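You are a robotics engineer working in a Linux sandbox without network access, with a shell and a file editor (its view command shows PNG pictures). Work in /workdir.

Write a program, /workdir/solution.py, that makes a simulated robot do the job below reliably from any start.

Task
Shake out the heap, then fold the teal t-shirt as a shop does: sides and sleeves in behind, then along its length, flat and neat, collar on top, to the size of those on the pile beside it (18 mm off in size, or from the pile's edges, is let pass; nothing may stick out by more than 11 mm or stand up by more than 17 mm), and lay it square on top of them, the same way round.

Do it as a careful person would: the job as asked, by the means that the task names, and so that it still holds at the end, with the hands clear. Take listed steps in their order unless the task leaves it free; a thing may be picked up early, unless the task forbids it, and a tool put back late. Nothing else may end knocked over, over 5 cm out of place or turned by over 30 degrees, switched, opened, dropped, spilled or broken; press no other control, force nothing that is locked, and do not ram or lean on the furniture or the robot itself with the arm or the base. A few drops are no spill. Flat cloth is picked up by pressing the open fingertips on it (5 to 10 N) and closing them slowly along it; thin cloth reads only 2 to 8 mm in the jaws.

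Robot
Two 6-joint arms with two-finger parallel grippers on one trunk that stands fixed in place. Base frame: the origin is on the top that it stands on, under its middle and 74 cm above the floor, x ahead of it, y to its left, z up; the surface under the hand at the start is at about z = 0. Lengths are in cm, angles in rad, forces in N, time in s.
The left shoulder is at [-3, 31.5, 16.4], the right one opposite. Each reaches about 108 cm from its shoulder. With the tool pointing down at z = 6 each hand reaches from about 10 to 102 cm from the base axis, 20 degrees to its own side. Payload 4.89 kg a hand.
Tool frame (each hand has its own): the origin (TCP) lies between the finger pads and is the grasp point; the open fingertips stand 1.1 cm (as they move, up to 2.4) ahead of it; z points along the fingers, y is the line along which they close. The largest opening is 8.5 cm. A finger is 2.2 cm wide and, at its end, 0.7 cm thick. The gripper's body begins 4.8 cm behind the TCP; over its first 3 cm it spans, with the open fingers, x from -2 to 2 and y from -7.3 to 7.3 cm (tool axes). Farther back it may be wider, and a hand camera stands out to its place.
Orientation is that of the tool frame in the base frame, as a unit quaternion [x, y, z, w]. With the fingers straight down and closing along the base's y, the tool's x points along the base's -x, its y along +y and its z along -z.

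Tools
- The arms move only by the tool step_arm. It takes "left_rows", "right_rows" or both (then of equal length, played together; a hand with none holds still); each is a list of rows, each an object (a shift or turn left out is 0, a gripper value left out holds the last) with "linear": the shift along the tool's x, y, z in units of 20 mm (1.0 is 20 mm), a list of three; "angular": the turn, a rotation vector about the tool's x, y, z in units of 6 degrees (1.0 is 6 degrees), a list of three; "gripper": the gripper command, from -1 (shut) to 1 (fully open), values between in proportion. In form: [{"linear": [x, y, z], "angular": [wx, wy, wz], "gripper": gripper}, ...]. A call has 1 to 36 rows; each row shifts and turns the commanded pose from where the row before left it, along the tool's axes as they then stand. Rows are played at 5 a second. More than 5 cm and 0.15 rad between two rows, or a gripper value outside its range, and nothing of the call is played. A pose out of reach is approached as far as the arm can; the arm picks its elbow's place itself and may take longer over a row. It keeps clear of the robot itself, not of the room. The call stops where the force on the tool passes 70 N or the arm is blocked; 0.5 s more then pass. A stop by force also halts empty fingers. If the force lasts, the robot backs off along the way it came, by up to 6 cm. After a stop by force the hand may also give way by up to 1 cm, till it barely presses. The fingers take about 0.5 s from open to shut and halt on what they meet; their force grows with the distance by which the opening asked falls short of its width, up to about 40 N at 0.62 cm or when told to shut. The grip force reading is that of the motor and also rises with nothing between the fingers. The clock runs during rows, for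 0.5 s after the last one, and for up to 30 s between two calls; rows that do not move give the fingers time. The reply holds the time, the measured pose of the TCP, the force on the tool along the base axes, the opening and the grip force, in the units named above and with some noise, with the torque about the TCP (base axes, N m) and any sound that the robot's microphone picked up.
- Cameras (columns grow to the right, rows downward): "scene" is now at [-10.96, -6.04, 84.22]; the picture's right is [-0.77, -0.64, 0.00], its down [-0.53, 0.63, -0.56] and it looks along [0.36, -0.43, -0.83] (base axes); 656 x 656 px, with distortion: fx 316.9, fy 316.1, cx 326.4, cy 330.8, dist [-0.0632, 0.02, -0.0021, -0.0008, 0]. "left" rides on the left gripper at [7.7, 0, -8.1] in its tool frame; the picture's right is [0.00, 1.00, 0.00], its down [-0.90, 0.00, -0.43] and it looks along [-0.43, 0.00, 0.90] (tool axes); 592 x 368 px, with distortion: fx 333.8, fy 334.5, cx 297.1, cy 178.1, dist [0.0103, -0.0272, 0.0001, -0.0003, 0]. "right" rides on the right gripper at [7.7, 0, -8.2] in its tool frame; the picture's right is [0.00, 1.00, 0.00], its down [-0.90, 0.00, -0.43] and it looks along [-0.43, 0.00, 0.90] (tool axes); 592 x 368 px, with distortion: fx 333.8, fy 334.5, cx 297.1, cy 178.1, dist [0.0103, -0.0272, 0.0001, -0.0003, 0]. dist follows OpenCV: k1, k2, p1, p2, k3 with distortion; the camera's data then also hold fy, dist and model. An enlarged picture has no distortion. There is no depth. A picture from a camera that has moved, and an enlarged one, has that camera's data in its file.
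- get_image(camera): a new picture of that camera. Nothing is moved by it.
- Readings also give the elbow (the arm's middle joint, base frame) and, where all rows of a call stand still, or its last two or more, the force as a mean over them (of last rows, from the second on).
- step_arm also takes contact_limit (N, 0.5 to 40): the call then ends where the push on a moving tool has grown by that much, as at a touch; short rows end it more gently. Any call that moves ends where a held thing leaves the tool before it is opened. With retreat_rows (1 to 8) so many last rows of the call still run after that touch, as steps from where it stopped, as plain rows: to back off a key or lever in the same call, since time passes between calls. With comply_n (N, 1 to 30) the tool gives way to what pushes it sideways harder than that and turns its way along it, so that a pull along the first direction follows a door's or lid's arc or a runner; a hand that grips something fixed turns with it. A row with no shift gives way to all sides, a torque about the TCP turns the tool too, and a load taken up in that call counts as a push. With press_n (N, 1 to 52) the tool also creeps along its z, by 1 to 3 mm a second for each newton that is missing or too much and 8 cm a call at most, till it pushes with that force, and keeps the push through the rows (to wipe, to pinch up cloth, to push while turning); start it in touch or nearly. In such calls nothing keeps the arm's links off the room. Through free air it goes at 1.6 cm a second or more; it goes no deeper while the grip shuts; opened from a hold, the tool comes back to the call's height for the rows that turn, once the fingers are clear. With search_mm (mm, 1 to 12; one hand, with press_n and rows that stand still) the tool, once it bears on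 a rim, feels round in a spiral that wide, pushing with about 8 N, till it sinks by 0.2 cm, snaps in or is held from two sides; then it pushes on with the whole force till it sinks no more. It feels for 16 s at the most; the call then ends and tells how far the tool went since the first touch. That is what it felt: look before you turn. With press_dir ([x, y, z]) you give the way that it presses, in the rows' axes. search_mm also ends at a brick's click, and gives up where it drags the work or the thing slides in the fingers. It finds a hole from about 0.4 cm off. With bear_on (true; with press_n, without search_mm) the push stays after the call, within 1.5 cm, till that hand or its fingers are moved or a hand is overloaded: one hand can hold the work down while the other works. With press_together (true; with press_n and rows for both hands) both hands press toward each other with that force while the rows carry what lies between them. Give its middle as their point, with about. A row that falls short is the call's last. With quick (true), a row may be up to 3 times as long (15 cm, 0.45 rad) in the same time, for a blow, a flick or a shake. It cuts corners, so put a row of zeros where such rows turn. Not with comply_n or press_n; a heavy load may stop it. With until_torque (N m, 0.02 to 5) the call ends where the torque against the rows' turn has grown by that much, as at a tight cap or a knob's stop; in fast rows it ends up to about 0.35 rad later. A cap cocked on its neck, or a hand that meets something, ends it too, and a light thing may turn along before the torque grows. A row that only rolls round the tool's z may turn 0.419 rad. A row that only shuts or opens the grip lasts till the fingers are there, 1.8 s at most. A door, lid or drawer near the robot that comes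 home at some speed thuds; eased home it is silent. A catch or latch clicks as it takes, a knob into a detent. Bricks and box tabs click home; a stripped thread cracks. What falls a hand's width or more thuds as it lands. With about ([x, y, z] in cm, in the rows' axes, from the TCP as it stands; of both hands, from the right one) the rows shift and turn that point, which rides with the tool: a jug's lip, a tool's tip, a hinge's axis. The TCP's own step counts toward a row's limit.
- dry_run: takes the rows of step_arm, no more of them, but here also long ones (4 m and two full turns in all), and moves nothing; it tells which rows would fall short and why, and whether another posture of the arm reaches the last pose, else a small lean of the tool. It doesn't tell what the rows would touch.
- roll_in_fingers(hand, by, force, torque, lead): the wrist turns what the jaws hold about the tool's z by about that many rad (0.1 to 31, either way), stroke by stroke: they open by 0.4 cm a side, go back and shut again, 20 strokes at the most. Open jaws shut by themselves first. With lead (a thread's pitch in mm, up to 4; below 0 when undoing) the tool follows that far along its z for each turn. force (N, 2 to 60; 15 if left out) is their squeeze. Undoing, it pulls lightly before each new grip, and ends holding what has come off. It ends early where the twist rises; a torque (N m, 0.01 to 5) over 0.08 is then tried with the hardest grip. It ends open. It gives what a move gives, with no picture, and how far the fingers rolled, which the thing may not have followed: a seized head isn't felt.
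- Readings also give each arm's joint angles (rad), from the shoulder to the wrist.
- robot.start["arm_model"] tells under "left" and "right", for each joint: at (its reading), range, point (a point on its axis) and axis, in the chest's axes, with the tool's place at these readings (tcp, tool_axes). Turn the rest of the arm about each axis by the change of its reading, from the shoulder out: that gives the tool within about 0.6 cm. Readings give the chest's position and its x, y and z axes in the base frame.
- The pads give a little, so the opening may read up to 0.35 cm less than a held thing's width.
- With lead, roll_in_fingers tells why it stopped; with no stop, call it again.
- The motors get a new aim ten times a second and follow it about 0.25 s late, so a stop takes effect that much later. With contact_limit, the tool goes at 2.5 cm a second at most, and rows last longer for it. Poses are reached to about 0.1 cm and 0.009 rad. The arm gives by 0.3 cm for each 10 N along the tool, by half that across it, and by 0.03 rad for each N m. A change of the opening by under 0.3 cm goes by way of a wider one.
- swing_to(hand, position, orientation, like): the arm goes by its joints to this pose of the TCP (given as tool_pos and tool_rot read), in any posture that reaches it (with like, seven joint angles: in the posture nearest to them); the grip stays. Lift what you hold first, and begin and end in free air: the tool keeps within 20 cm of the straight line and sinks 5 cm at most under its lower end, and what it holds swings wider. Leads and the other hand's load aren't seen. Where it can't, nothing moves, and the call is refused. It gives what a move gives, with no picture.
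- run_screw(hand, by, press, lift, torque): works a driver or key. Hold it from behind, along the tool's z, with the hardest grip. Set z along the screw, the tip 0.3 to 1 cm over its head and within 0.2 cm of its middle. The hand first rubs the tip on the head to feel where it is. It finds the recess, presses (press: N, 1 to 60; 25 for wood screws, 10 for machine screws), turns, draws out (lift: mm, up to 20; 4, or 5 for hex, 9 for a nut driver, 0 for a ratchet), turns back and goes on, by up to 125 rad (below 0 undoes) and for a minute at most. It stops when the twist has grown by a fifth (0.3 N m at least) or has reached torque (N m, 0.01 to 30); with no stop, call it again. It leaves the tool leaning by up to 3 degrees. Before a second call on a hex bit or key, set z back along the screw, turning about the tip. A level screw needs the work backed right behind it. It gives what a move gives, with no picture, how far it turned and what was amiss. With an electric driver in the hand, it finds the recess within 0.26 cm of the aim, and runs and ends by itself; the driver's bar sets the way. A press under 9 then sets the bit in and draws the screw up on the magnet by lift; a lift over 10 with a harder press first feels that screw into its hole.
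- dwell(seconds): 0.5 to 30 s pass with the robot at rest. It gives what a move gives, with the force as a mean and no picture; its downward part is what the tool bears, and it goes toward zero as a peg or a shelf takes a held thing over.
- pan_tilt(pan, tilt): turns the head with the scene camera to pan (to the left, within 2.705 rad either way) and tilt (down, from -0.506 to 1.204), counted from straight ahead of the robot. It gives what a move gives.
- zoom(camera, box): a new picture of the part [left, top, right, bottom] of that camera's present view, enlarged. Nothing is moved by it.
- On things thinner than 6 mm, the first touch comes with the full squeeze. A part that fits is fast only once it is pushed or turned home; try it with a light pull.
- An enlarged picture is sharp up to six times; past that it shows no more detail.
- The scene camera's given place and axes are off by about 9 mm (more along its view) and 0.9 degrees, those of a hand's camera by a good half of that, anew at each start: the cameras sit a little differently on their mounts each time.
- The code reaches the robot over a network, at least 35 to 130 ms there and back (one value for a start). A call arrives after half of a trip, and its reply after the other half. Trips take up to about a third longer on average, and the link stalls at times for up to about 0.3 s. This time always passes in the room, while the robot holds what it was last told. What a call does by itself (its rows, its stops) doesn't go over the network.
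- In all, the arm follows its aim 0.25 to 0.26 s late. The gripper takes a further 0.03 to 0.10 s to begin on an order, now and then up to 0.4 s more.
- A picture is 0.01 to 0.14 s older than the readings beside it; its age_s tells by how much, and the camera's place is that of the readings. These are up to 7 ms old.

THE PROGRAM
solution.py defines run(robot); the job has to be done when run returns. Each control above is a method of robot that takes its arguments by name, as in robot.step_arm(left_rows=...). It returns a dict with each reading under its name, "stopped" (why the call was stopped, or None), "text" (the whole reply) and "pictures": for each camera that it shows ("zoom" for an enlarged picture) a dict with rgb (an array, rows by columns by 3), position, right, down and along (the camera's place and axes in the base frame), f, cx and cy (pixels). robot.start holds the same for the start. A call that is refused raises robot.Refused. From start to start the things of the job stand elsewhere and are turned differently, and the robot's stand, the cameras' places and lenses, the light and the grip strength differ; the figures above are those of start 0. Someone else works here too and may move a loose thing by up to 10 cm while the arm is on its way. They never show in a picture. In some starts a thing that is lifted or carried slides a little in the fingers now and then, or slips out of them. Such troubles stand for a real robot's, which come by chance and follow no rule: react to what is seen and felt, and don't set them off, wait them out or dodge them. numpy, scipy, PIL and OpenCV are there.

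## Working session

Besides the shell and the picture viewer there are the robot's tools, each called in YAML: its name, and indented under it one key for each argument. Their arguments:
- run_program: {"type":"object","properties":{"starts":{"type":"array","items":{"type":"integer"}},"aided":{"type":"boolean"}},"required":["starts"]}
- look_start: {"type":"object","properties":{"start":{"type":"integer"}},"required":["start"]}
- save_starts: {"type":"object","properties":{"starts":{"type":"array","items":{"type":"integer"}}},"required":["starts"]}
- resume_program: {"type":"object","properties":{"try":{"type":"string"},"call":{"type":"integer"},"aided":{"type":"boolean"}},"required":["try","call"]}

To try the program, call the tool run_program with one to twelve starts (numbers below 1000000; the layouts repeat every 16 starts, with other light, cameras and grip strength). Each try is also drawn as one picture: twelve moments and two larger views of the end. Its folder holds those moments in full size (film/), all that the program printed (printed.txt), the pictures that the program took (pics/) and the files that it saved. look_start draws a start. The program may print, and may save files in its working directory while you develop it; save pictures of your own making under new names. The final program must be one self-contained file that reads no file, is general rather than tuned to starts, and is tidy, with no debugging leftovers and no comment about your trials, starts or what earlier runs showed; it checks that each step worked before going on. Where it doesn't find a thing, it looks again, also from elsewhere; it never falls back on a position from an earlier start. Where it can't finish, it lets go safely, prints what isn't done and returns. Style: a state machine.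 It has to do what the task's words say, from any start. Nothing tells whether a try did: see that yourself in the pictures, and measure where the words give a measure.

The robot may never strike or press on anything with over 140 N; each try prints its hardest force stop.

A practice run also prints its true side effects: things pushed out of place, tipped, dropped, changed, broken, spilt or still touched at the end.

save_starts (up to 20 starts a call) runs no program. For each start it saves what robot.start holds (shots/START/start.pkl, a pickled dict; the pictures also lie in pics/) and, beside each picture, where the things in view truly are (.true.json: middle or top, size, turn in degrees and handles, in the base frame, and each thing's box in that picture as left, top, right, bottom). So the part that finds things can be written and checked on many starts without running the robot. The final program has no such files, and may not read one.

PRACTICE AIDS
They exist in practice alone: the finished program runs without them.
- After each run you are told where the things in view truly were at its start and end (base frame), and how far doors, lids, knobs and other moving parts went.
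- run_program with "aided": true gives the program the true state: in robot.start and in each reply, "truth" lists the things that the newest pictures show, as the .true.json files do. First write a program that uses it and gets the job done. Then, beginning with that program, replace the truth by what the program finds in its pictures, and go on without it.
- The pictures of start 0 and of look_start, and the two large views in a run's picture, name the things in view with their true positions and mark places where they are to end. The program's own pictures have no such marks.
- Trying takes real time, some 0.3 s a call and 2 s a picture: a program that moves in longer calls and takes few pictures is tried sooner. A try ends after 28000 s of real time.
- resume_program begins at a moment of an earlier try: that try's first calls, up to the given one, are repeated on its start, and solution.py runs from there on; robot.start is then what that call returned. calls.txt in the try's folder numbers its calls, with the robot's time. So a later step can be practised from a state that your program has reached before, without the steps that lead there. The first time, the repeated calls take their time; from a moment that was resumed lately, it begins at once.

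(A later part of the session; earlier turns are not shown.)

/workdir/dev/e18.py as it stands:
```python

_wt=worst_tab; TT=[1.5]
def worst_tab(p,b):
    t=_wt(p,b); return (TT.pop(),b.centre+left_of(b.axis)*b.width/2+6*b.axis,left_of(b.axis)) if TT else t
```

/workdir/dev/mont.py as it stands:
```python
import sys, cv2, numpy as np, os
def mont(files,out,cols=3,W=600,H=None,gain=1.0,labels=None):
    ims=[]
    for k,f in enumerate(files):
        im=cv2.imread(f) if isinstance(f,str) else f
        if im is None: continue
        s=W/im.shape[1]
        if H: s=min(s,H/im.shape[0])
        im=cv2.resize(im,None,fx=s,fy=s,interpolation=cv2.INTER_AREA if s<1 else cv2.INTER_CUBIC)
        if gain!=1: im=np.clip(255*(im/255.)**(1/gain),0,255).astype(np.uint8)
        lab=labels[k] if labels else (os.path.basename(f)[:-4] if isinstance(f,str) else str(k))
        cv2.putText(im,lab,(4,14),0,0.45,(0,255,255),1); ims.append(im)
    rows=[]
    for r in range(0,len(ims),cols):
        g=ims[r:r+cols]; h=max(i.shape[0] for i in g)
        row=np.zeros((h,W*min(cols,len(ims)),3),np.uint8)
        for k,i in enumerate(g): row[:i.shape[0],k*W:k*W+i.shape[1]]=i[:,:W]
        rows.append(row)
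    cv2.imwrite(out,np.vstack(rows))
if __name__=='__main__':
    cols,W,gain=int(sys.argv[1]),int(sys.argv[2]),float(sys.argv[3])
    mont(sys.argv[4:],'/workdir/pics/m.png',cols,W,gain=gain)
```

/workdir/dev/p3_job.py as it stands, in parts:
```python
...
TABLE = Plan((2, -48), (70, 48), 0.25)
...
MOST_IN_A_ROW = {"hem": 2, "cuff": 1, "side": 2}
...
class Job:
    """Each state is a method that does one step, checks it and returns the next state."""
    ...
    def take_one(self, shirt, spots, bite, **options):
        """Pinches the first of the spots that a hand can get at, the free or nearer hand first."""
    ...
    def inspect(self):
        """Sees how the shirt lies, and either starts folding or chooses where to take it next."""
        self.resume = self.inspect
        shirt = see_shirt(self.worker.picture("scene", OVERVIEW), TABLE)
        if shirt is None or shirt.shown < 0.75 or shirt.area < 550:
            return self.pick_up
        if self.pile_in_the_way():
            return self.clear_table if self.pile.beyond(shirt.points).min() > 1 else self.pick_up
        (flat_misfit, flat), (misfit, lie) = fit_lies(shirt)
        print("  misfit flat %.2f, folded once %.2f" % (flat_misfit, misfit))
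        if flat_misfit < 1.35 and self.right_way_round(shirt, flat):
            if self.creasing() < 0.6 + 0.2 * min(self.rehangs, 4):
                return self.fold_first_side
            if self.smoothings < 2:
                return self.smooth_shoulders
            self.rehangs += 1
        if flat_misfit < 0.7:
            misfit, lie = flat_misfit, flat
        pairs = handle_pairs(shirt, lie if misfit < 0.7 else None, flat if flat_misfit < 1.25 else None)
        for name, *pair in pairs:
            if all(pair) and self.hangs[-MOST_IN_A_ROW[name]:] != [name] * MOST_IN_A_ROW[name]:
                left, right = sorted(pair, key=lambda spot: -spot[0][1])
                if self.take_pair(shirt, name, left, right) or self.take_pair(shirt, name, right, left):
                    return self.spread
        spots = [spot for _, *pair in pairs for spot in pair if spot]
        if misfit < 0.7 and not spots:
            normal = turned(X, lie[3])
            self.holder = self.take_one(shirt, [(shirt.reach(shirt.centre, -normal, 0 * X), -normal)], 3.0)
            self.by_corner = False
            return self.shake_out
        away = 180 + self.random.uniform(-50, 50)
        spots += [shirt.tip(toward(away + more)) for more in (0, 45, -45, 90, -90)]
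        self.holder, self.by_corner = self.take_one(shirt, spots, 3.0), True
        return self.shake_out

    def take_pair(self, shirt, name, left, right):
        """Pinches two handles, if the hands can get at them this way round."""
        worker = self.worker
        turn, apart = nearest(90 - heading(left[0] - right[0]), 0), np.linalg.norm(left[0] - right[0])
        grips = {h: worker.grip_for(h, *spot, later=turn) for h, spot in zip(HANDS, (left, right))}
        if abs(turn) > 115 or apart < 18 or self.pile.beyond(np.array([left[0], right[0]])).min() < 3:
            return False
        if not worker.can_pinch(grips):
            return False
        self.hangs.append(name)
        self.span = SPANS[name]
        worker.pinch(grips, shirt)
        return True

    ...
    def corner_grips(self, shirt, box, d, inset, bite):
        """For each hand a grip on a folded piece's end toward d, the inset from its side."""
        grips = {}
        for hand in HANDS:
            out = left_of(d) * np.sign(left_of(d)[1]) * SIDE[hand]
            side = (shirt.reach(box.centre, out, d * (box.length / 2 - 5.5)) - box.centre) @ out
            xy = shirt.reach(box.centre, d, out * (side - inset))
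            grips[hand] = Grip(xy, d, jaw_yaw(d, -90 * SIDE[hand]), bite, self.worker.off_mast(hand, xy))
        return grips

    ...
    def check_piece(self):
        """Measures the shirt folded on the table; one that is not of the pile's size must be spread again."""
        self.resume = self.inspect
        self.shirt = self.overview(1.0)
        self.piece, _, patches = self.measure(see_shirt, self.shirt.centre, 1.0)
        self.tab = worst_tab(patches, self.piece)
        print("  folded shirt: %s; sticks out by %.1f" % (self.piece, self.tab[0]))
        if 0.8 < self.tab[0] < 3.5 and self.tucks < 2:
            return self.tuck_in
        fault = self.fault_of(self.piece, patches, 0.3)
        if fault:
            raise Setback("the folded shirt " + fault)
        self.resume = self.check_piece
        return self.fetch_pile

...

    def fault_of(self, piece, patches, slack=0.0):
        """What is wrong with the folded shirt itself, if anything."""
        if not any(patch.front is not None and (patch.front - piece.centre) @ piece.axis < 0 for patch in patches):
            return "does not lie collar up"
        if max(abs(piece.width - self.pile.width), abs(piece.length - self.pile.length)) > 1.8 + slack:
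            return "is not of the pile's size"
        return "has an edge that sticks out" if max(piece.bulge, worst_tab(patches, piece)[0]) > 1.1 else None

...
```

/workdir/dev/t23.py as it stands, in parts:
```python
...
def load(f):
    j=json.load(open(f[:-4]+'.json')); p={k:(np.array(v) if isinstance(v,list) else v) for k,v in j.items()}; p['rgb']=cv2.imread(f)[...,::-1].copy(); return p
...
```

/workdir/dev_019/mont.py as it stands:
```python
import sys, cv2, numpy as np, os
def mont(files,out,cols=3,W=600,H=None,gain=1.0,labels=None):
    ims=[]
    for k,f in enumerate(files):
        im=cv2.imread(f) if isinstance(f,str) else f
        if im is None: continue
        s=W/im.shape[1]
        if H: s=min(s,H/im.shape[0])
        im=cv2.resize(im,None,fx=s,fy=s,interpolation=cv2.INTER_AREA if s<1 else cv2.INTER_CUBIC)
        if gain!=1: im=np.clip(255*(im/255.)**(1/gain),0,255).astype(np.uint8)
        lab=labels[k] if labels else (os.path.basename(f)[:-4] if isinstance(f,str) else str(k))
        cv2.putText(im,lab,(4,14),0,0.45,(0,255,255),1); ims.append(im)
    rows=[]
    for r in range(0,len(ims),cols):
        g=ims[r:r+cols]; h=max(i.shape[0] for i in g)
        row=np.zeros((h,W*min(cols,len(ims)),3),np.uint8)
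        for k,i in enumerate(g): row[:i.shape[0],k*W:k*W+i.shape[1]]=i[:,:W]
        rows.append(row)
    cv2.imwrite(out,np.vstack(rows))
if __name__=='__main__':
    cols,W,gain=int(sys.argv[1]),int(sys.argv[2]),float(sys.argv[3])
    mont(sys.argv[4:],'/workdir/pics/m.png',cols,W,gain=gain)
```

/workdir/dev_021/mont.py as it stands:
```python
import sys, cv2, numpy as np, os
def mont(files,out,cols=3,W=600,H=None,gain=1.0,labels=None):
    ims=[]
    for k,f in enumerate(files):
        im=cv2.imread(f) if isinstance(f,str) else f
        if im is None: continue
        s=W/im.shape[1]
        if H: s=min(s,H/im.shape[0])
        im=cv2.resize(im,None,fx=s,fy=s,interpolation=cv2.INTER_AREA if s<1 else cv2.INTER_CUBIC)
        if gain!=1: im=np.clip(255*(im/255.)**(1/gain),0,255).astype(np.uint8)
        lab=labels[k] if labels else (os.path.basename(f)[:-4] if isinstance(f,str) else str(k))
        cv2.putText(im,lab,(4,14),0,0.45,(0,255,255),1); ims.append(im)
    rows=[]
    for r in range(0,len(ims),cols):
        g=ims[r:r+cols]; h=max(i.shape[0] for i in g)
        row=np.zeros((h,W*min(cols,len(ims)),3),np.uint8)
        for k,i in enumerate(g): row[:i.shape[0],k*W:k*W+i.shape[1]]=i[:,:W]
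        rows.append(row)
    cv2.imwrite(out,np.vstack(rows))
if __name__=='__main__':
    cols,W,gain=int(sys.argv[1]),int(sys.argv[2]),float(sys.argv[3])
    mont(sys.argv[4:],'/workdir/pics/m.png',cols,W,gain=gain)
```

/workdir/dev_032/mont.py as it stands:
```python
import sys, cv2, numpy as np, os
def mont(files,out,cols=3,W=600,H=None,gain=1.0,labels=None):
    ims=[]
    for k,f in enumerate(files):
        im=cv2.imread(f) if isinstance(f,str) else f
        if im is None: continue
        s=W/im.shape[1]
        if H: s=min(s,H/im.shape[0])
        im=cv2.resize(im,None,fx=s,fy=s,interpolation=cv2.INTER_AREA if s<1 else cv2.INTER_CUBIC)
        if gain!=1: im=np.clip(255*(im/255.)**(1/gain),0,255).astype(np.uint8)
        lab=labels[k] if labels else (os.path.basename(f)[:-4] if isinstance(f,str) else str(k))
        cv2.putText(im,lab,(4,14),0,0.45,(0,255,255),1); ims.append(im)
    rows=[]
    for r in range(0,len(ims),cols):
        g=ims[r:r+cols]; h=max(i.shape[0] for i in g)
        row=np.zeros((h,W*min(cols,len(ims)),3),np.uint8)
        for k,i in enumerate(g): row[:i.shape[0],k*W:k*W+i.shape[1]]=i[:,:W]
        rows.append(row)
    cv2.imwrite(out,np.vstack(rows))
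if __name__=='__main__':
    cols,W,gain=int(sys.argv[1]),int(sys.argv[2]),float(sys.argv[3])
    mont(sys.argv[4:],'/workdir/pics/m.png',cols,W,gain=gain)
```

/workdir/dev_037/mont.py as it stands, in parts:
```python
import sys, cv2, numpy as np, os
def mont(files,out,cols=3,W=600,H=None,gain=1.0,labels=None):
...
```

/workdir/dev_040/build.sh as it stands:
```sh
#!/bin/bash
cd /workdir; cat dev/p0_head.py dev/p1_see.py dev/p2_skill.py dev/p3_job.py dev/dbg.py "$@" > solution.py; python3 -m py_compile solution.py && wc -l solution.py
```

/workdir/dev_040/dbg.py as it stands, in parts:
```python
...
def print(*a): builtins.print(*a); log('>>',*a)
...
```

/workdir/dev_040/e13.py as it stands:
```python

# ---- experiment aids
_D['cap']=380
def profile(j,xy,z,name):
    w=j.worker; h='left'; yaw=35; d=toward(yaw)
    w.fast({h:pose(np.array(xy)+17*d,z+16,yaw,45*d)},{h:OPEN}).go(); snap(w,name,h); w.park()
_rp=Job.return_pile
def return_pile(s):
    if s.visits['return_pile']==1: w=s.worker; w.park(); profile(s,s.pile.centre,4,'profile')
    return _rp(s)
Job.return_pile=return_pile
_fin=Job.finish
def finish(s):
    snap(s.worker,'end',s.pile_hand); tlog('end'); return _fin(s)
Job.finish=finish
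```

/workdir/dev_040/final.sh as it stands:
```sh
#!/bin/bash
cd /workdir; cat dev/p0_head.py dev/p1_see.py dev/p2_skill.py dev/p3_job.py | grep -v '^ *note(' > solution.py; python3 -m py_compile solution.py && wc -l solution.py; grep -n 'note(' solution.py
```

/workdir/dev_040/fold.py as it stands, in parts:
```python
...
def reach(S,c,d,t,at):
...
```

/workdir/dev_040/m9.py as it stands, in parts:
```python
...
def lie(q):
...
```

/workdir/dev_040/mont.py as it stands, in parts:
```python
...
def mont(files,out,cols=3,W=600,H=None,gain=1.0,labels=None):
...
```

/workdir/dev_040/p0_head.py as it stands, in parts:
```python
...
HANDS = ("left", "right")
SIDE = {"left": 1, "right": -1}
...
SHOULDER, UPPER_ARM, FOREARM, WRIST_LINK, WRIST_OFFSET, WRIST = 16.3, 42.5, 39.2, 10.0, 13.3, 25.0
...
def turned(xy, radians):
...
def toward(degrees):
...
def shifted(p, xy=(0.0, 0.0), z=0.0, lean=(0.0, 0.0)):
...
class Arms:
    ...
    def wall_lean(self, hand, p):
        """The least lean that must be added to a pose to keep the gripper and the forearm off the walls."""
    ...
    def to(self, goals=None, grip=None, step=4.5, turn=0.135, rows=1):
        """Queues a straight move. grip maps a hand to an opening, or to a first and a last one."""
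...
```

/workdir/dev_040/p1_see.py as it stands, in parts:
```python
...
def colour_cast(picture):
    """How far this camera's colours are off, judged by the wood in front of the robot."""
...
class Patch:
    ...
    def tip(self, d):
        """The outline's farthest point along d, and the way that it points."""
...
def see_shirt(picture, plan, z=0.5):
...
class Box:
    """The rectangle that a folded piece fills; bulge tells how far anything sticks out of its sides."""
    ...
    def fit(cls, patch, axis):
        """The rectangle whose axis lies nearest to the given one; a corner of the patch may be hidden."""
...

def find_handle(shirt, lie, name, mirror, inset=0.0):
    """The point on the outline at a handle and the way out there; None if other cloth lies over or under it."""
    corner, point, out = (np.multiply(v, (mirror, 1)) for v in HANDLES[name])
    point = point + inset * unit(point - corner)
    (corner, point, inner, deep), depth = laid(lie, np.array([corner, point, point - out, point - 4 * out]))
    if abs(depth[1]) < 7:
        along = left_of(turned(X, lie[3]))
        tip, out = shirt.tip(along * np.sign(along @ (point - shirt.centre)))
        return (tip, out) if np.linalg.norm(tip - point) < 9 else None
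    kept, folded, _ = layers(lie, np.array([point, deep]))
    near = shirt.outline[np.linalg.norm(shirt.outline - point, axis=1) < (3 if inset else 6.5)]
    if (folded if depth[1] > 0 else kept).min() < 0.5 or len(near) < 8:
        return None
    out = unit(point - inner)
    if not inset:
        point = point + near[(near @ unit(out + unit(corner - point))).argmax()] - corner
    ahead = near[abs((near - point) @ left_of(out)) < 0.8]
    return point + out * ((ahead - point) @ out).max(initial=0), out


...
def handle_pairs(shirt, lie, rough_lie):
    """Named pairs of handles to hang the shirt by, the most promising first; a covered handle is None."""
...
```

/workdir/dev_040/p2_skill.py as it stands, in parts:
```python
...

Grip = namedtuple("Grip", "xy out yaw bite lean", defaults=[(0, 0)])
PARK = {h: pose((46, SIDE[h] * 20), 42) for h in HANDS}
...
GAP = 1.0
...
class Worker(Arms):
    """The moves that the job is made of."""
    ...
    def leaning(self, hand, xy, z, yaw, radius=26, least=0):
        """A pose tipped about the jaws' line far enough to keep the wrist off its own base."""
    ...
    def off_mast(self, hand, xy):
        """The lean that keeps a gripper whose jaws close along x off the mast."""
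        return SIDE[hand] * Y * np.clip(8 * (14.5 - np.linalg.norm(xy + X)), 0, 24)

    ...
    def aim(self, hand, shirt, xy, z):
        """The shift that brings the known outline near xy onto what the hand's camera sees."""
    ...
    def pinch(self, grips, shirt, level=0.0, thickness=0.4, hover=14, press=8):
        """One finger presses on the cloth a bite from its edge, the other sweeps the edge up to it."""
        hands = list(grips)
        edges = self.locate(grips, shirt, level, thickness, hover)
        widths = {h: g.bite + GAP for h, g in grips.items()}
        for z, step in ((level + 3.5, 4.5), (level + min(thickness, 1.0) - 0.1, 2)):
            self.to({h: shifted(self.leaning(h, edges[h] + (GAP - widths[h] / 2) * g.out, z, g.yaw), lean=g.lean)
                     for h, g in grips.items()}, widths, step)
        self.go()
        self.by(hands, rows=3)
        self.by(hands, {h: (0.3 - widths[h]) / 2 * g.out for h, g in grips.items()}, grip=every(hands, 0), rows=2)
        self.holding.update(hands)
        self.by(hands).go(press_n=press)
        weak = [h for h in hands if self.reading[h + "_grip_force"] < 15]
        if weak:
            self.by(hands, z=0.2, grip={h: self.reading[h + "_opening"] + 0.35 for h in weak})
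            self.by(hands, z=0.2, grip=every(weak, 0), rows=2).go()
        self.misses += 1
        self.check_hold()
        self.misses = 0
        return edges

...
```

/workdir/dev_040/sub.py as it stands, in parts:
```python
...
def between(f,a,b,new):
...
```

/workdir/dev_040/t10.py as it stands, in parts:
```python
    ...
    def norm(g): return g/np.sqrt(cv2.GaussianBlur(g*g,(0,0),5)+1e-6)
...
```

View /workdir/pics/m309.png

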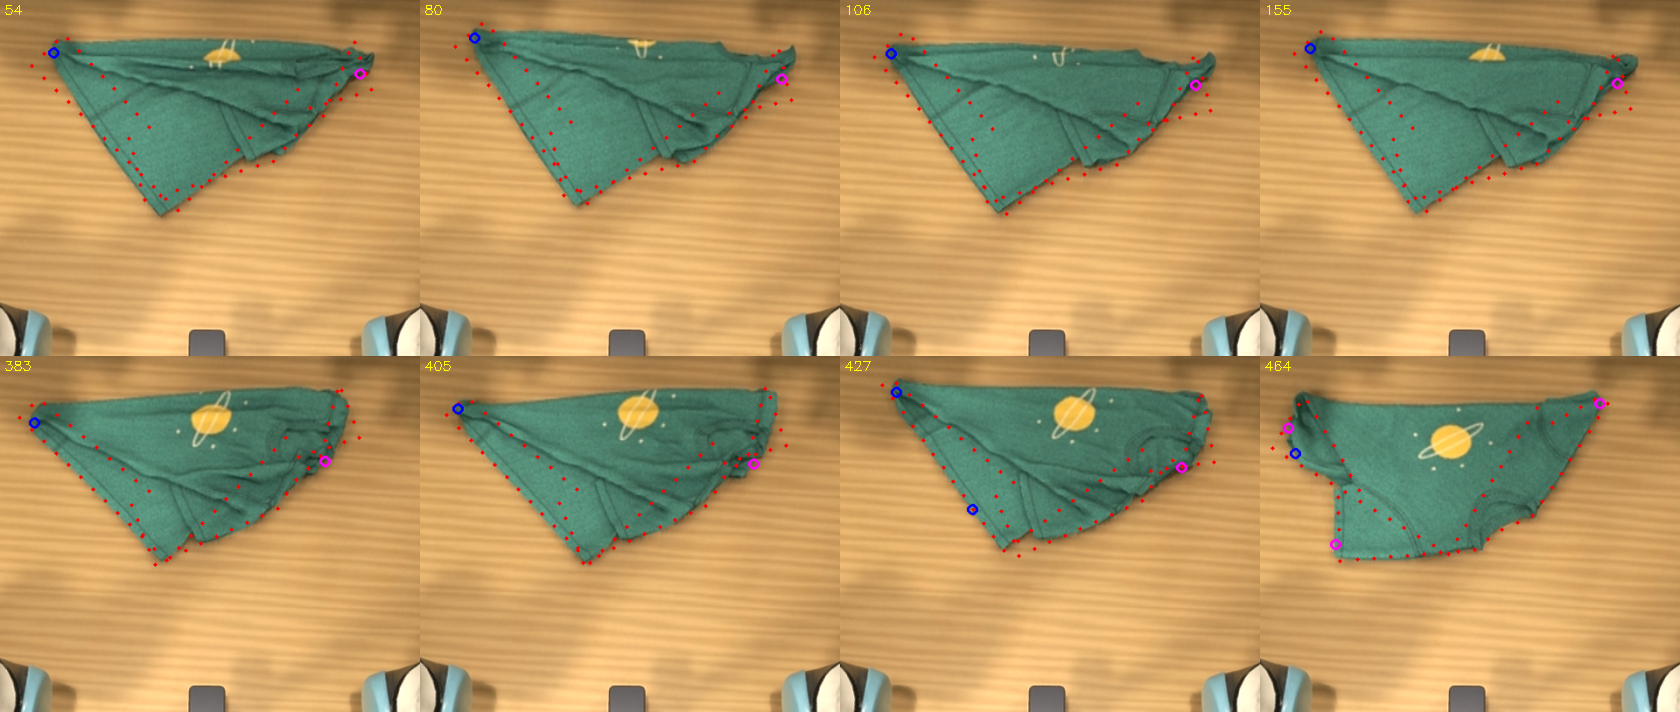

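View /workdir/pics/m.png

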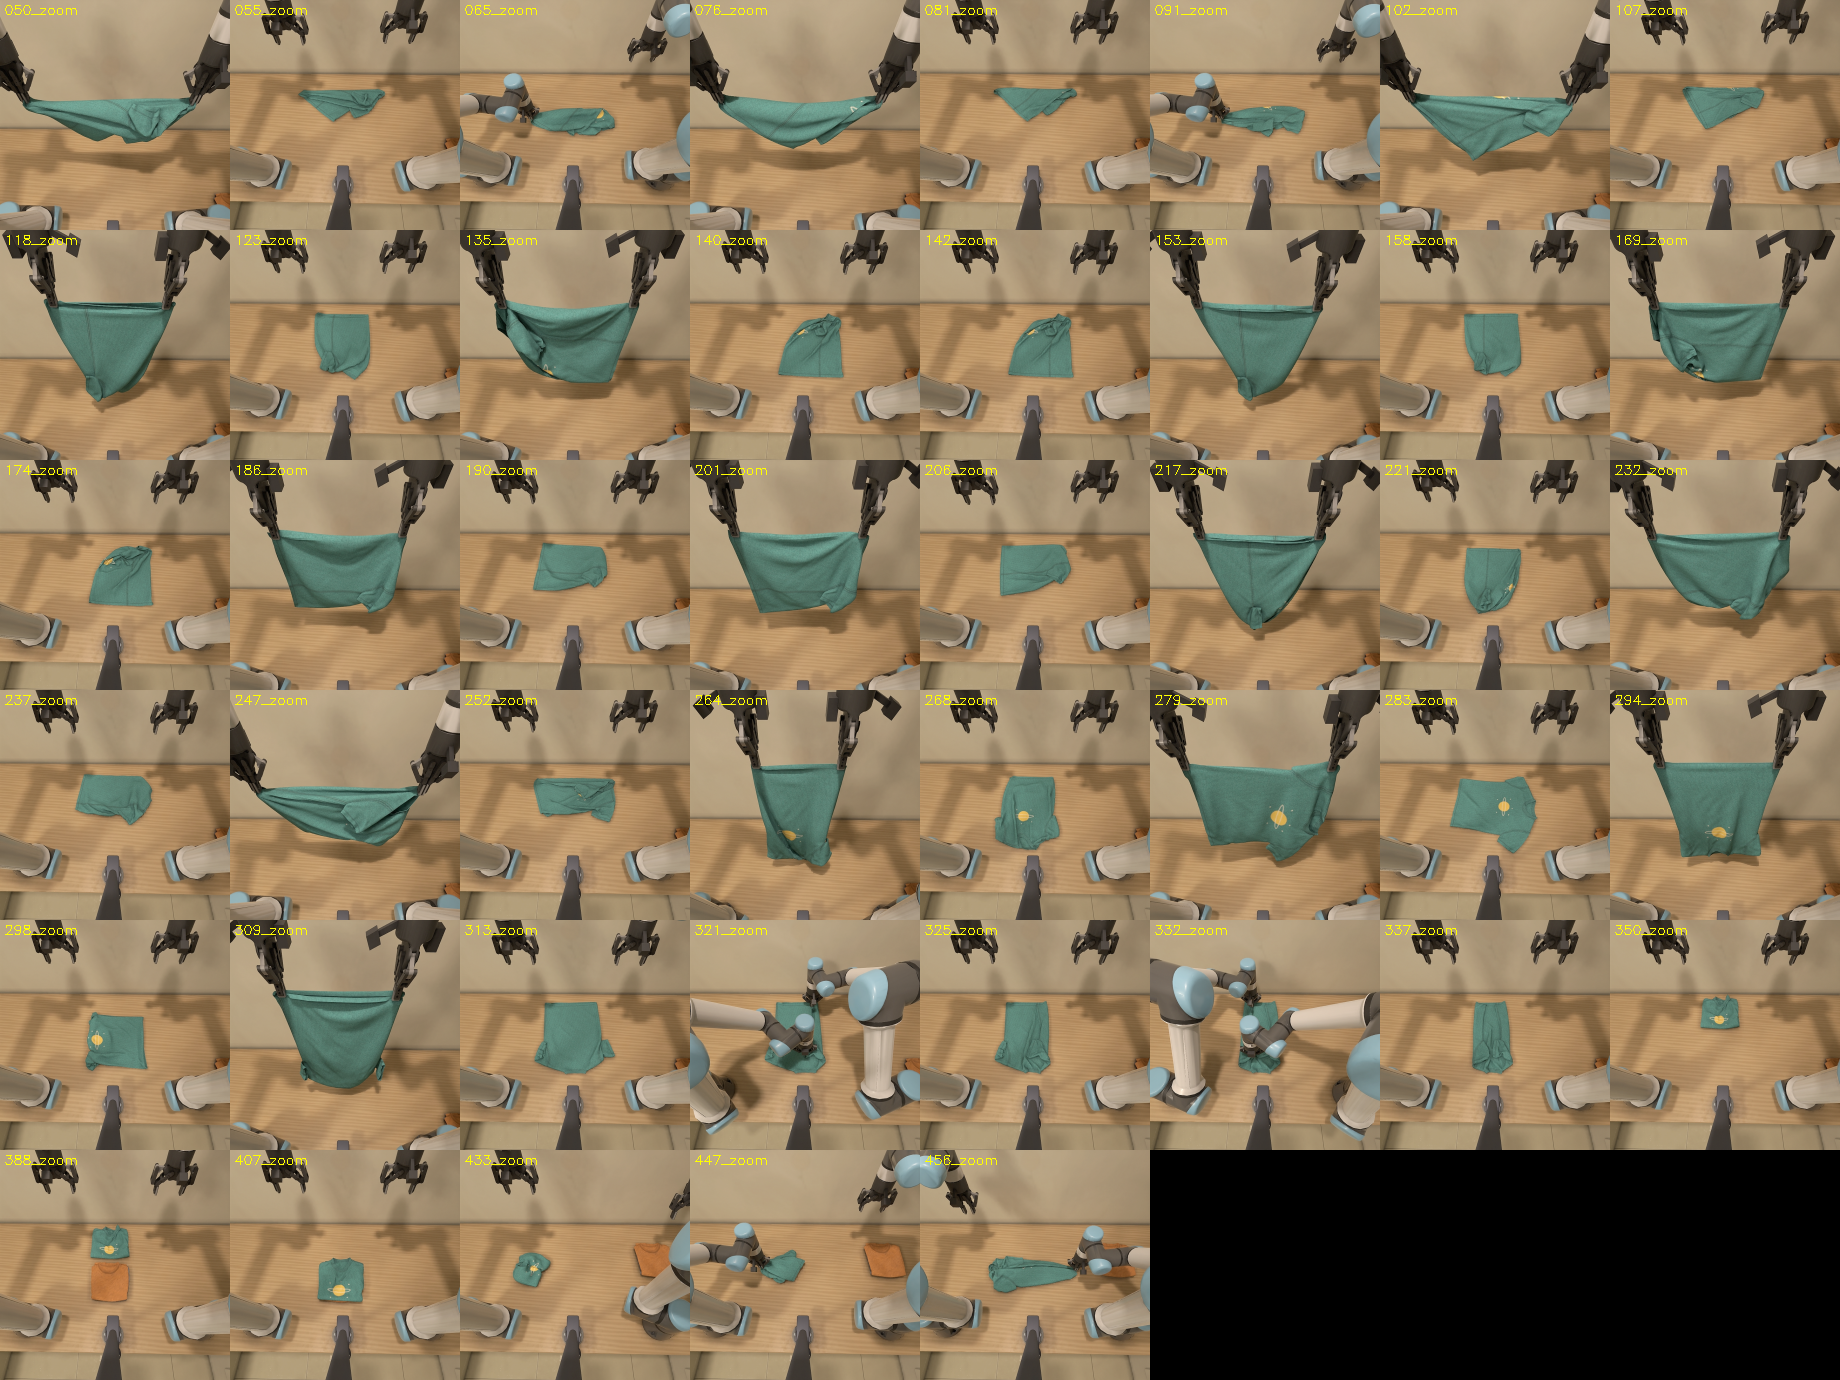

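```bash
cd /workdir && R=runs/040_start315; ls $R | tr '\n' ' '; awk '$2>294 && $2<331' $R/calls.txt | cut -c1-160 | tr '\n' ';'; echo; grep -v 'step_arm$\|zoom$\|get_image$\|dry_run$' $R/calls.txt | head; for d in runs/040_*; do echo $d $(stat -c %y $d/pics/003* | head -1 | cut -c12-19) $(stat -c %y $d/film.png | cut -c12-19); done; ls $R/pics | grep png | awk -F_ '$1>205 && $1<265' | tr '\n' ' '
```

```text
calls.txt film film.png pics printed.txt solution.py 192 295.1 s step_arm;193 295.2 s zoom;194 296.9 s step_arm;195 297.0 s get_image;196 297.0 s get_image;197 298.4 s step_arm;198 298.5 s get_image;199 298.5 s get_image;200 299.9 s step_arm;201 301.7 s step_arm;202 303.4 s step_arm;203 305.4 s step_arm;204 306.1 s step_arm;205 306.2 s zoom;206 307.8 s step_arm;207 307.9 s get_image;208 307.9 s get_image;209 310.1 s step_arm;210 310.1 s get_image;211 310.2 s get_image;212 312.4 s step_arm;213 313.9 s step_arm;214 315.6 s step_arm;215 317.6 s step_arm;216 318.4 s step_arm;217 318.4 s zoom;218 320.1 s step_arm;219 320.1 s get_image;220 320.1 s get_image;221 321.8 s step_arm;222 321.8 s get_image;223 321.9 s get_image;224 323.5 s step_arm;225 325.4 s step_arm;226 327.2 s step_arm;227 329.2 s step_arm;228 329.9 s step_arm;229 329.9 s zoom;230 330.4 s dry_run;
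1 1.1 s pan_tilt
runs/040_start308 00:00:00 00:00:00
runs/040_start309 00:00:00 00:00:00
runs/040_start310 00:00:00 00:00:00
runs/040_start311 00:00:00 00:00:00
runs/040_start312 00:00:00 00:00:00
runs/040_start313 00:00:00 00:00:00
runs/040_start314 00:00:00 00:00:00
runs/040_start315 00:00:00 00:00:00
runs/040_start316 00:00:00 00:00:00
runs/040_start317 00:00:00 00:00:00
209_zoom.png 214_zoom.png 216_left.png 217_right.png 221_zoom.png 226_zoom.png 228_left.png 229_right.png 231_left.png 232_right.png 238_zoom.png 240_left.png 241_right.png 244_left.png 245_right.png 251_zoom.png 253_left.png 254_right.png 256_left.png 257_right.png 264_zoom.png 
```

View /workdir/runs/040_start315/film.png

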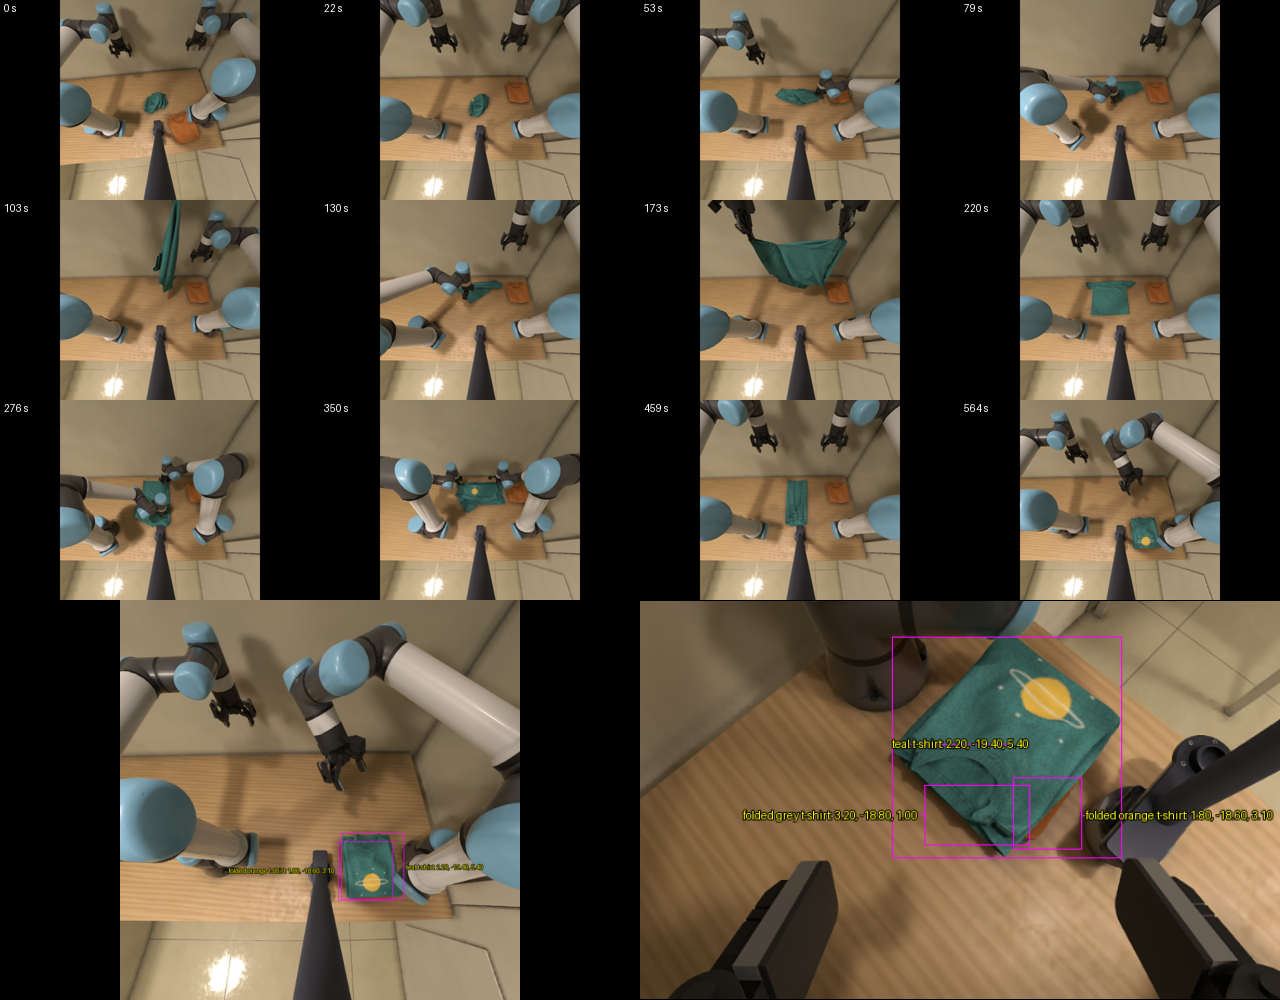

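```bash
cd /workdir && cat > dev/t24.py <<'E'
import sys; sys.argv=['x']; __name__='m'; exec(open('dev/t23.py').read())
def note(*a): pass
def case(run,z,l,r,wall):
    d='runs/040_start%d/pics/'%run; sc=sorted(glob.glob(d+'*scene.png'))[1]
    p=load(d+'%03d_zoom.png'%z); p['cast']=colour_cast(load(sc)); s=see_shirt(p,TABLE,.8); strip=Box.fit(s,-X)
    w=Worker.__new__(Worker); w.base={h:np.array([6.,42*SIDE[h]]) for h in HANDS}; w.wall=wall; w.side_wall={'left':200,'right':51.}
    j=Job.__new__(Job); j.worker=w; g=j.corner_grips(s,strip,strip.axis,1.9,4.2)
    for h,n in zip(HANDS,(l,r)):
        q=load(d+'%03d_%s.png'%(n,h)); q['cast']=colour_cast(load(sorted(glob.glob(d+'00[34]_%s.png'%h))[0])); w.picture=lambda c:q
        e=g[h].xy+w.aim(h,s,g[h].xy,.6); P=shifted(w.leaning(h,e+(1-2.6)*g[h].out,0.5,g[h].yaw),lean=g[h].lean); wl=w.wall_lean(h,P); P2=shifted(P,lean=wl)
        print(run,h,'grip',g[h].xy,'edge',e,'pose',P,'wall',wl,'rad %.1f'%np.linalg.norm(P2[:2]+25*np.sin(np.radians(P2[4:]))-w.base[h]))
case(315,226,231,232,62.1)
for run,wall in((315,62.1),(314,62.8)):
    fs=[f.split('/')[-1][:-4] for f in sorted(glob.glob('runs/040_start%d/pics/*.png'%run))]
    ks=[k for k in range(len(fs)-5) if [x[4] for x in fs[k:k+5]]==list('zlrlr')]; k=ks[-1]
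    case(run,*[int(fs[k+i][:3]) for i in(0,3,4)],wall)
E
python3 dev/t24.py; grep -h -A4 'pinch<fold_length' runs/037_start20[23]/log.txt runs/032_start18[67]/log.txt | grep 'pinch<fold_length\|reach' | cut -c1-170 | head -14
```

```text
315 left grip [8.5 7.8] edge [8.1 8.8] pose [  9.7   8.8   0.5 -89.2   0.   17.8] wall [0. 0.] rad 25.8
315 right grip [ 9.8 -6.9] edge [ 8.6 -7.1] pose [ 10.2  -7.1   0.5  90.8  -0.  -13.6] wall [0. 0.] rad 29.3
315 left grip [10.8 10.4] edge [10.6 11.4] pose [ 12.2  11.4   0.5 -90.9   0.    0. ] wall [0. 0.] rad 31.2
315 right grip [ 9.7 -4.5] edge [ 8.5 -4.7] pose [ 10.1  -4.7   0.5  89.1   0.  -22.8] wall [0. 0.] rad 27.9
314 left grip [ 9.8 10.4] edge [10.6  9.6] pose [ 12.2   9.6   0.5 -90.7   0.    0. ] wall [0. 0.] rad 33.0
314 right grip [ 9.5 -5.8] edge [10.9 -6.8] pose [ 12.5  -6.8   0.5  89.3   0.  -20.1] wall [0. 0.] rad 27.4
#175 pinch<fold_length t 260.0 r2078 | 14.2 13.3 0.6 F -0.8 -0.3 0.2 o5.25 g0 | 12.3 -3.7 0.7 F 0.1 -0.8 0.5 o5.24 g0
#176 pinch<fold_length t 261.8 r2100 | 16.7 13.0 0.5 F -2.6 -0.4 7.1 o0.25 g19 | 14.6 -3.7 0.8 F -0.8 0.1 4.9 o0.29 g20
#508 pinch<fold_length t 766.9 r7940 | 11.8 7.4 0.8 F 0.4 1.0 -0.9 o5.24 g0 | 12.5 -8.4 0.7 F 0.1 -0.9 -0.4 o5.26 g0
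#509 pinch<fold_length t 769.2 r7962 | 14.2 7.4 0.4 F -1.9 0.0 9.4 o0.38 g20 | 15.0 -8.2 0.5 F -2.0 -0.1 9.8 o0.63 g5
#510 pinch<fold_length t 770.4 r7976 | 14.2 7.4 0.6 F -0.5 1.0 1.2 o0.38 g20 | 15.1 -8.2 0.7 F 0.2 0.2 2.6 o0.4 g20
#168 pinch<fold_length t 239.9 r1654 | 12.6 9.7 0.5 F 0.9 0.2 0.9 o5.2 g0 | 12.9 -6.5 0.7 F 0.2 0.1 0.4 o5.26 g0
#169 pinch<fold_length t 242.3 r1681 | 15.1 9.6 0.4 F -1.2 -0.6 10.7 o0.63 g12 | 15.4 -6.4 0.4 F 0.5 0.8 10.3 o0.51 g12
#170 pinch<fold_length t 243.5 r1695 | 15.1 9.7 0.5 F 0.4 -0.8 3.4 o0.48 g20 | 15.3 -6.4 0.5 F -0.7 -0.5 3.4 o0.41 g20
#332 pinch<fold_length t 484.5 r3909 | 12.4 11.5 0.5 F 0.3 -0.1 1.1 o5.2 g0 | 11.3 -5.0 0.5 F -0.9 0.0 2.6 o5.26 g1
#333 pinch<fold_length t 486.8 r3975 | 14.8 11.3 0.4 F -3.1 0.5 16.0 o0.75 g6 | 13.9 -5.0 0.7 F 0.1 -0.4 15.1 o0.63 g9
#334 pinch<fold_length t 488.4 r4045 | 14.8 11.3 0.6 F 0.8 0.2 3.3 o0.44 g20 | 13.8 -4.9 0.8 F 0.4 0.0 3.7 o0.53 g14
#134 pinch<fold_length t 211.5 r2300 | 11.5 8.8 0.8 F 0.7 -0.6 0.1 o5.25 g0 | 11.0 -6.7 0.7 F -0.9 0.0 0.1 o5.26 g0
#135 pinch<fold_length t 213.9 r2339 | 14.0 8.7 0.5 F -1.2 -0.5 8.3 o0.49 g13 | 13.6 -6.3 0.7 F -0.8 -0.1 4.9 o0.39 g21
#136 pinch<fold_length t 215.1 r2363 | 14.0 8.7 0.5 F -0.2 -0.2 1.9 o0.43 g20 | 13.5 -6.4 0.7 F 0.4 -0.4 2.7 o0.39 g20
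```

```bash
cd /workdir && python3 - <<'E'
import sys; sys.path.insert(0,'dev'); from sub import *
sub('2','Grip = namedtuple("Grip", "xy out yaw bite lean", defaults=[(0, 0)])','Grip = namedtuple("Grip", "xy out yaw bite by_mast", defaults=[False])')
sub('2','''        """The lean that keeps a gripper whose jaws close along x off the mast."""
        return SIDE[hand] * Y * np.clip(8 * (14.5 - np.linalg.norm(xy + X)), 0, 24)''','''        """The lean that keeps a gripper whose jaws close along x off the mast, as far as its own base allows."""
        room = np.degrees(np.arcsin(np.clip((np.linalg.norm(xy - self.base[hand]) - 27.3) / WRIST, 0, 1)))
        return SIDE[hand] * Y * np.clip(8 * (14.5 - np.linalg.norm(xy + X)), 0, min(room, 24))''')
sub('2','''            self.to({h: shifted(self.leaning(h, edges[h] + (GAP - widths[h] / 2) * g.out, z, g.yaw), lean=g.lean)
''','''            self.to({h: shifted(self.leaning(h, edges[h] + (GAP - widths[h] / 2) * g.out, z, g.yaw),
                                lean=g.by_mast * self.off_mast(h, edges[h]))
''')
sub('3','bite, self.worker.off_mast(hand, xy))','bite, by_mast=True)')
sub('1','''def find_handle(shirt, lie, name, mirror, inset=0.0):
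    """The point on the outline at a handle and the way out there; None if other cloth lies over or under it."""''','''def find_handle(shirt, lie, name, mirror, inset=0.0, bare=True):
    """The point on the outline at a handle and the way out there; a bare one has no other cloth over or under it."""''')
sub('1','    if (folded if depth[1] > 0 else kept).min() < 0.5 or len(near) < 8:','    if (bare and (folded if depth[1] > 0 else kept).min() < 0.5) or len(near) < 8:')
between('3','        pairs = handle_pairs(shirt, lie if','    def take_pair','''        pairs = handle_pairs(shirt, lie if misfit < 0.7 else None, flat if flat_misfit < 1.25 else None)
        circling = self.hangs[-2:] == ["corners"] * 2
        tangled = len(self.hangs) >= 6 and "corners" not in self.hangs[-6:] and flat_misfit > 1.35
        if circling and misfit < 0.7:
            pairs.append(("hem", *(find_handle(shirt, lie, "hem", mirror, bare=False) for mirror in (1, -1))))
        for name, *pair in pairs:
            if all(pair) and not tangled and self.hangs[-MOST_IN_A_ROW[name]:] != [name] * MOST_IN_A_ROW[name]:
                left, right = sorted(pair, key=lambda spot: -spot[0][1])
                if self.take_pair(shirt, name, left, right) or self.take_pair(shirt, name, right, left):
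                    return self.spread
        spots = [spot for _, *pair in pairs for spot in pair if spot]
        if misfit < 0.7 and not spots:
            normal = turned(X, lie[3])
            self.holder = self.take_one(shirt, [(shirt.reach(shirt.centre, -normal, 0 * X), -normal)], 3.0)
            self.by_corner = False
            return self.shake_out
        away = 180 + self.random.uniform(-50, 50)
        tips = [shirt.tip(toward(away + more)) for more in (0, 45, -45, 90, -90)]
        self.holder, self.by_corner = self.take_one(shirt, tips + spots if circling or tangled else spots + tips, 3.0), True
        return self.shake_out

''')
sub('3','''        """Sees how the shirt lies, and either starts folding or chooses where to take it next."""''','''        """Sees how the shirt lies, and starts folding or takes it anew; other grips are tried where it makes no headway."""''')
sub('3','fault = self.fault_of(self.piece, patches, 0.3)','fault = self.fault_of(self.piece, patches, easing=0.5)')
sub('3','''patches, slack=0.0):
        """What is wrong with the folded shirt itself, if anything."""''','''patches, easing=0.0):
        """What is wrong with the folded shirt itself, if anything; easing is how much it may yet widen."""''')
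sub('3','if max(abs(piece.width - self.pile.width), abs(piece.length - self.pile.length)) > 1.8 + slack:','if abs(piece.width + easing - self.pile.width) > 1.8 or abs(piece.length - self.pile.length) > 1.8 + easing:')
E
grep -n '\.lean\b\|slack' dev/p?_*.py; dev/build.sh dev/e13.py dev/e18.py; for c in a b; do (python3 dev/m9.py $c 2>&1 | grep 'XX\|setback\|one\|Error' | grep -v 'XX drag\|XX push' | cut -c1-220 > /tmp/m9$c.txt) & done; wait; tail -n 12 /tmp/m9[ab].txt; dev/final.sh
cat > dev/t25.py <<'E'
import sys; sys.argv=['x']; __name__='m'; exec(open('dev/t23.py').read())
d='runs/040_start309/pics/'; cast=colour_cast(load(sorted(glob.glob(d+'*scene.png'))[1]))
class W(Worker):
    def __init__(s): s.base={h:np.array([6.,42*SIDE[h]]) for h in HANDS}; s.wall=67.8; s.side_wall={'left':200,'right':81.}; s.misses=0; s.holding=set()
    def reachable(s,*a): return True
    def pinch(s,g,*a,**k): print('   pinch',{h:(x.xy,x.out,round(x.yaw)) for h,x in g.items()})
for n,hangs in [(n,['corners']*2) for n in(54,80,106,155,383,405,427)]+[(54,['hem','side']*3),(54,['corners'])]:
    p=load(d+'%03d_zoom.png'%n); p['cast']=cast; Worker_=Worker; Worker=lambda r:W(); j=Job(None); Worker=Worker_; j.worker.picture=lambda *a:p
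    j.pile=Box(np.array([20.,-61]),X,21,24); j.pile_hand='right'; j.hangs=list(hangs); print(n,j.inspect().__name__,j.hangs)
E
python3 dev/t25.py | grep -v misfit
```

```text
1711 solution.py
==> /tmp/m9a.txt <==
>> Done: the folded shirt lies square on the pile.

==> /tmp/m9b.txt <==
XX survey right side -8.6 [ 44. -49.  39.]
XX lay_ahead left rad -0.2 [16. 28. 42.]
XX lay_ahead left rad -0.0 [16. 27. 40.]
XX spread right side -0.1 [ 20. -10.  19.]
XX fold_length right side -0.1 [17. -9.  6.]
>> Done: the folded shirt lies square on the pile.
1632 solution.py
   pinch {'left': (array([57. , 26.8]), array([0.4, 0.9]), -23), 'right': (array([30.5,  9.7]), array([-0.7,  0.7]), 45)}
54 spread ['corners', 'corners', 'hem']
   pinch {'left': (array([59.5, 26.7]), array([0.5, 0.9]), -30), 'right': (array([32.4, 10.5]), array([-0.6,  0.8]), 40)}
80 spread ['corners', 'corners', 'hem']
   pinch {'left': (array([56.9, 27.2]), array([0.4, 0.9]), -23), 'right': (array([31.1, 10.1]), array([-0.6,  0.8]), 40)}
106 spread ['corners', 'corners', 'hem']
   pinch {'left': (array([57.8, 27.3]), array([0.4, 0.9]), -22), 'right': (array([31.2, 10.5]), array([-0.6,  0.8]), 40)}
155 spread ['corners', 'corners', 'hem']
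   pinch {'left': (array([54.6, 30.1]), array([0.1, 1. ]), -7), 'right': (array([32.2,  9.5]), array([-0.7,  0.7]), 46)}
383 spread ['corners', 'corners', 'hem']
   pinch {'left': (array([57. , 29.4]), array([0.5, 0.9]), -27), 'right': (array([32.2,  9.2]), array([-0.7,  0.7]), 44)}
405 spread ['corners', 'corners', 'hem']
   pinch {'left': (array([59.9, 26.4]), array([0.4, 0.9]), -26), 'right': (array([39.8, 13.3]), array([-0.6,  0.8]), 36)}
427 spread ['corners', 'corners', 'hem']
   pinch {'left': (array([29.6,  8.2]), array([-1. ,  0.1]), -97)}
54 shake_out ['hem', 'side', 'hem', 'side', 'hem', 'side']
   pinch {'left': (array([57. , 26.8]), array([0.4, 0.9]), -23)}
54 shake_out ['corners']
```

```bash
cd /workdir && python3 - <<'E'
import sys,glob,cv2; sys.path.insert(0,'dev')
from mont import mont
ims=[];labs=[]
for s in (308,311,312,313,314,315,316,317):
    f=cv2.imread('runs/040_start%d/film.png'%s); ims.append(f[600:,640:]); labs.append(str(s))
mont(ims,'pics/m.png',3,600,gain=1.2,labels=labs)
E
```

```text
(no output)
```

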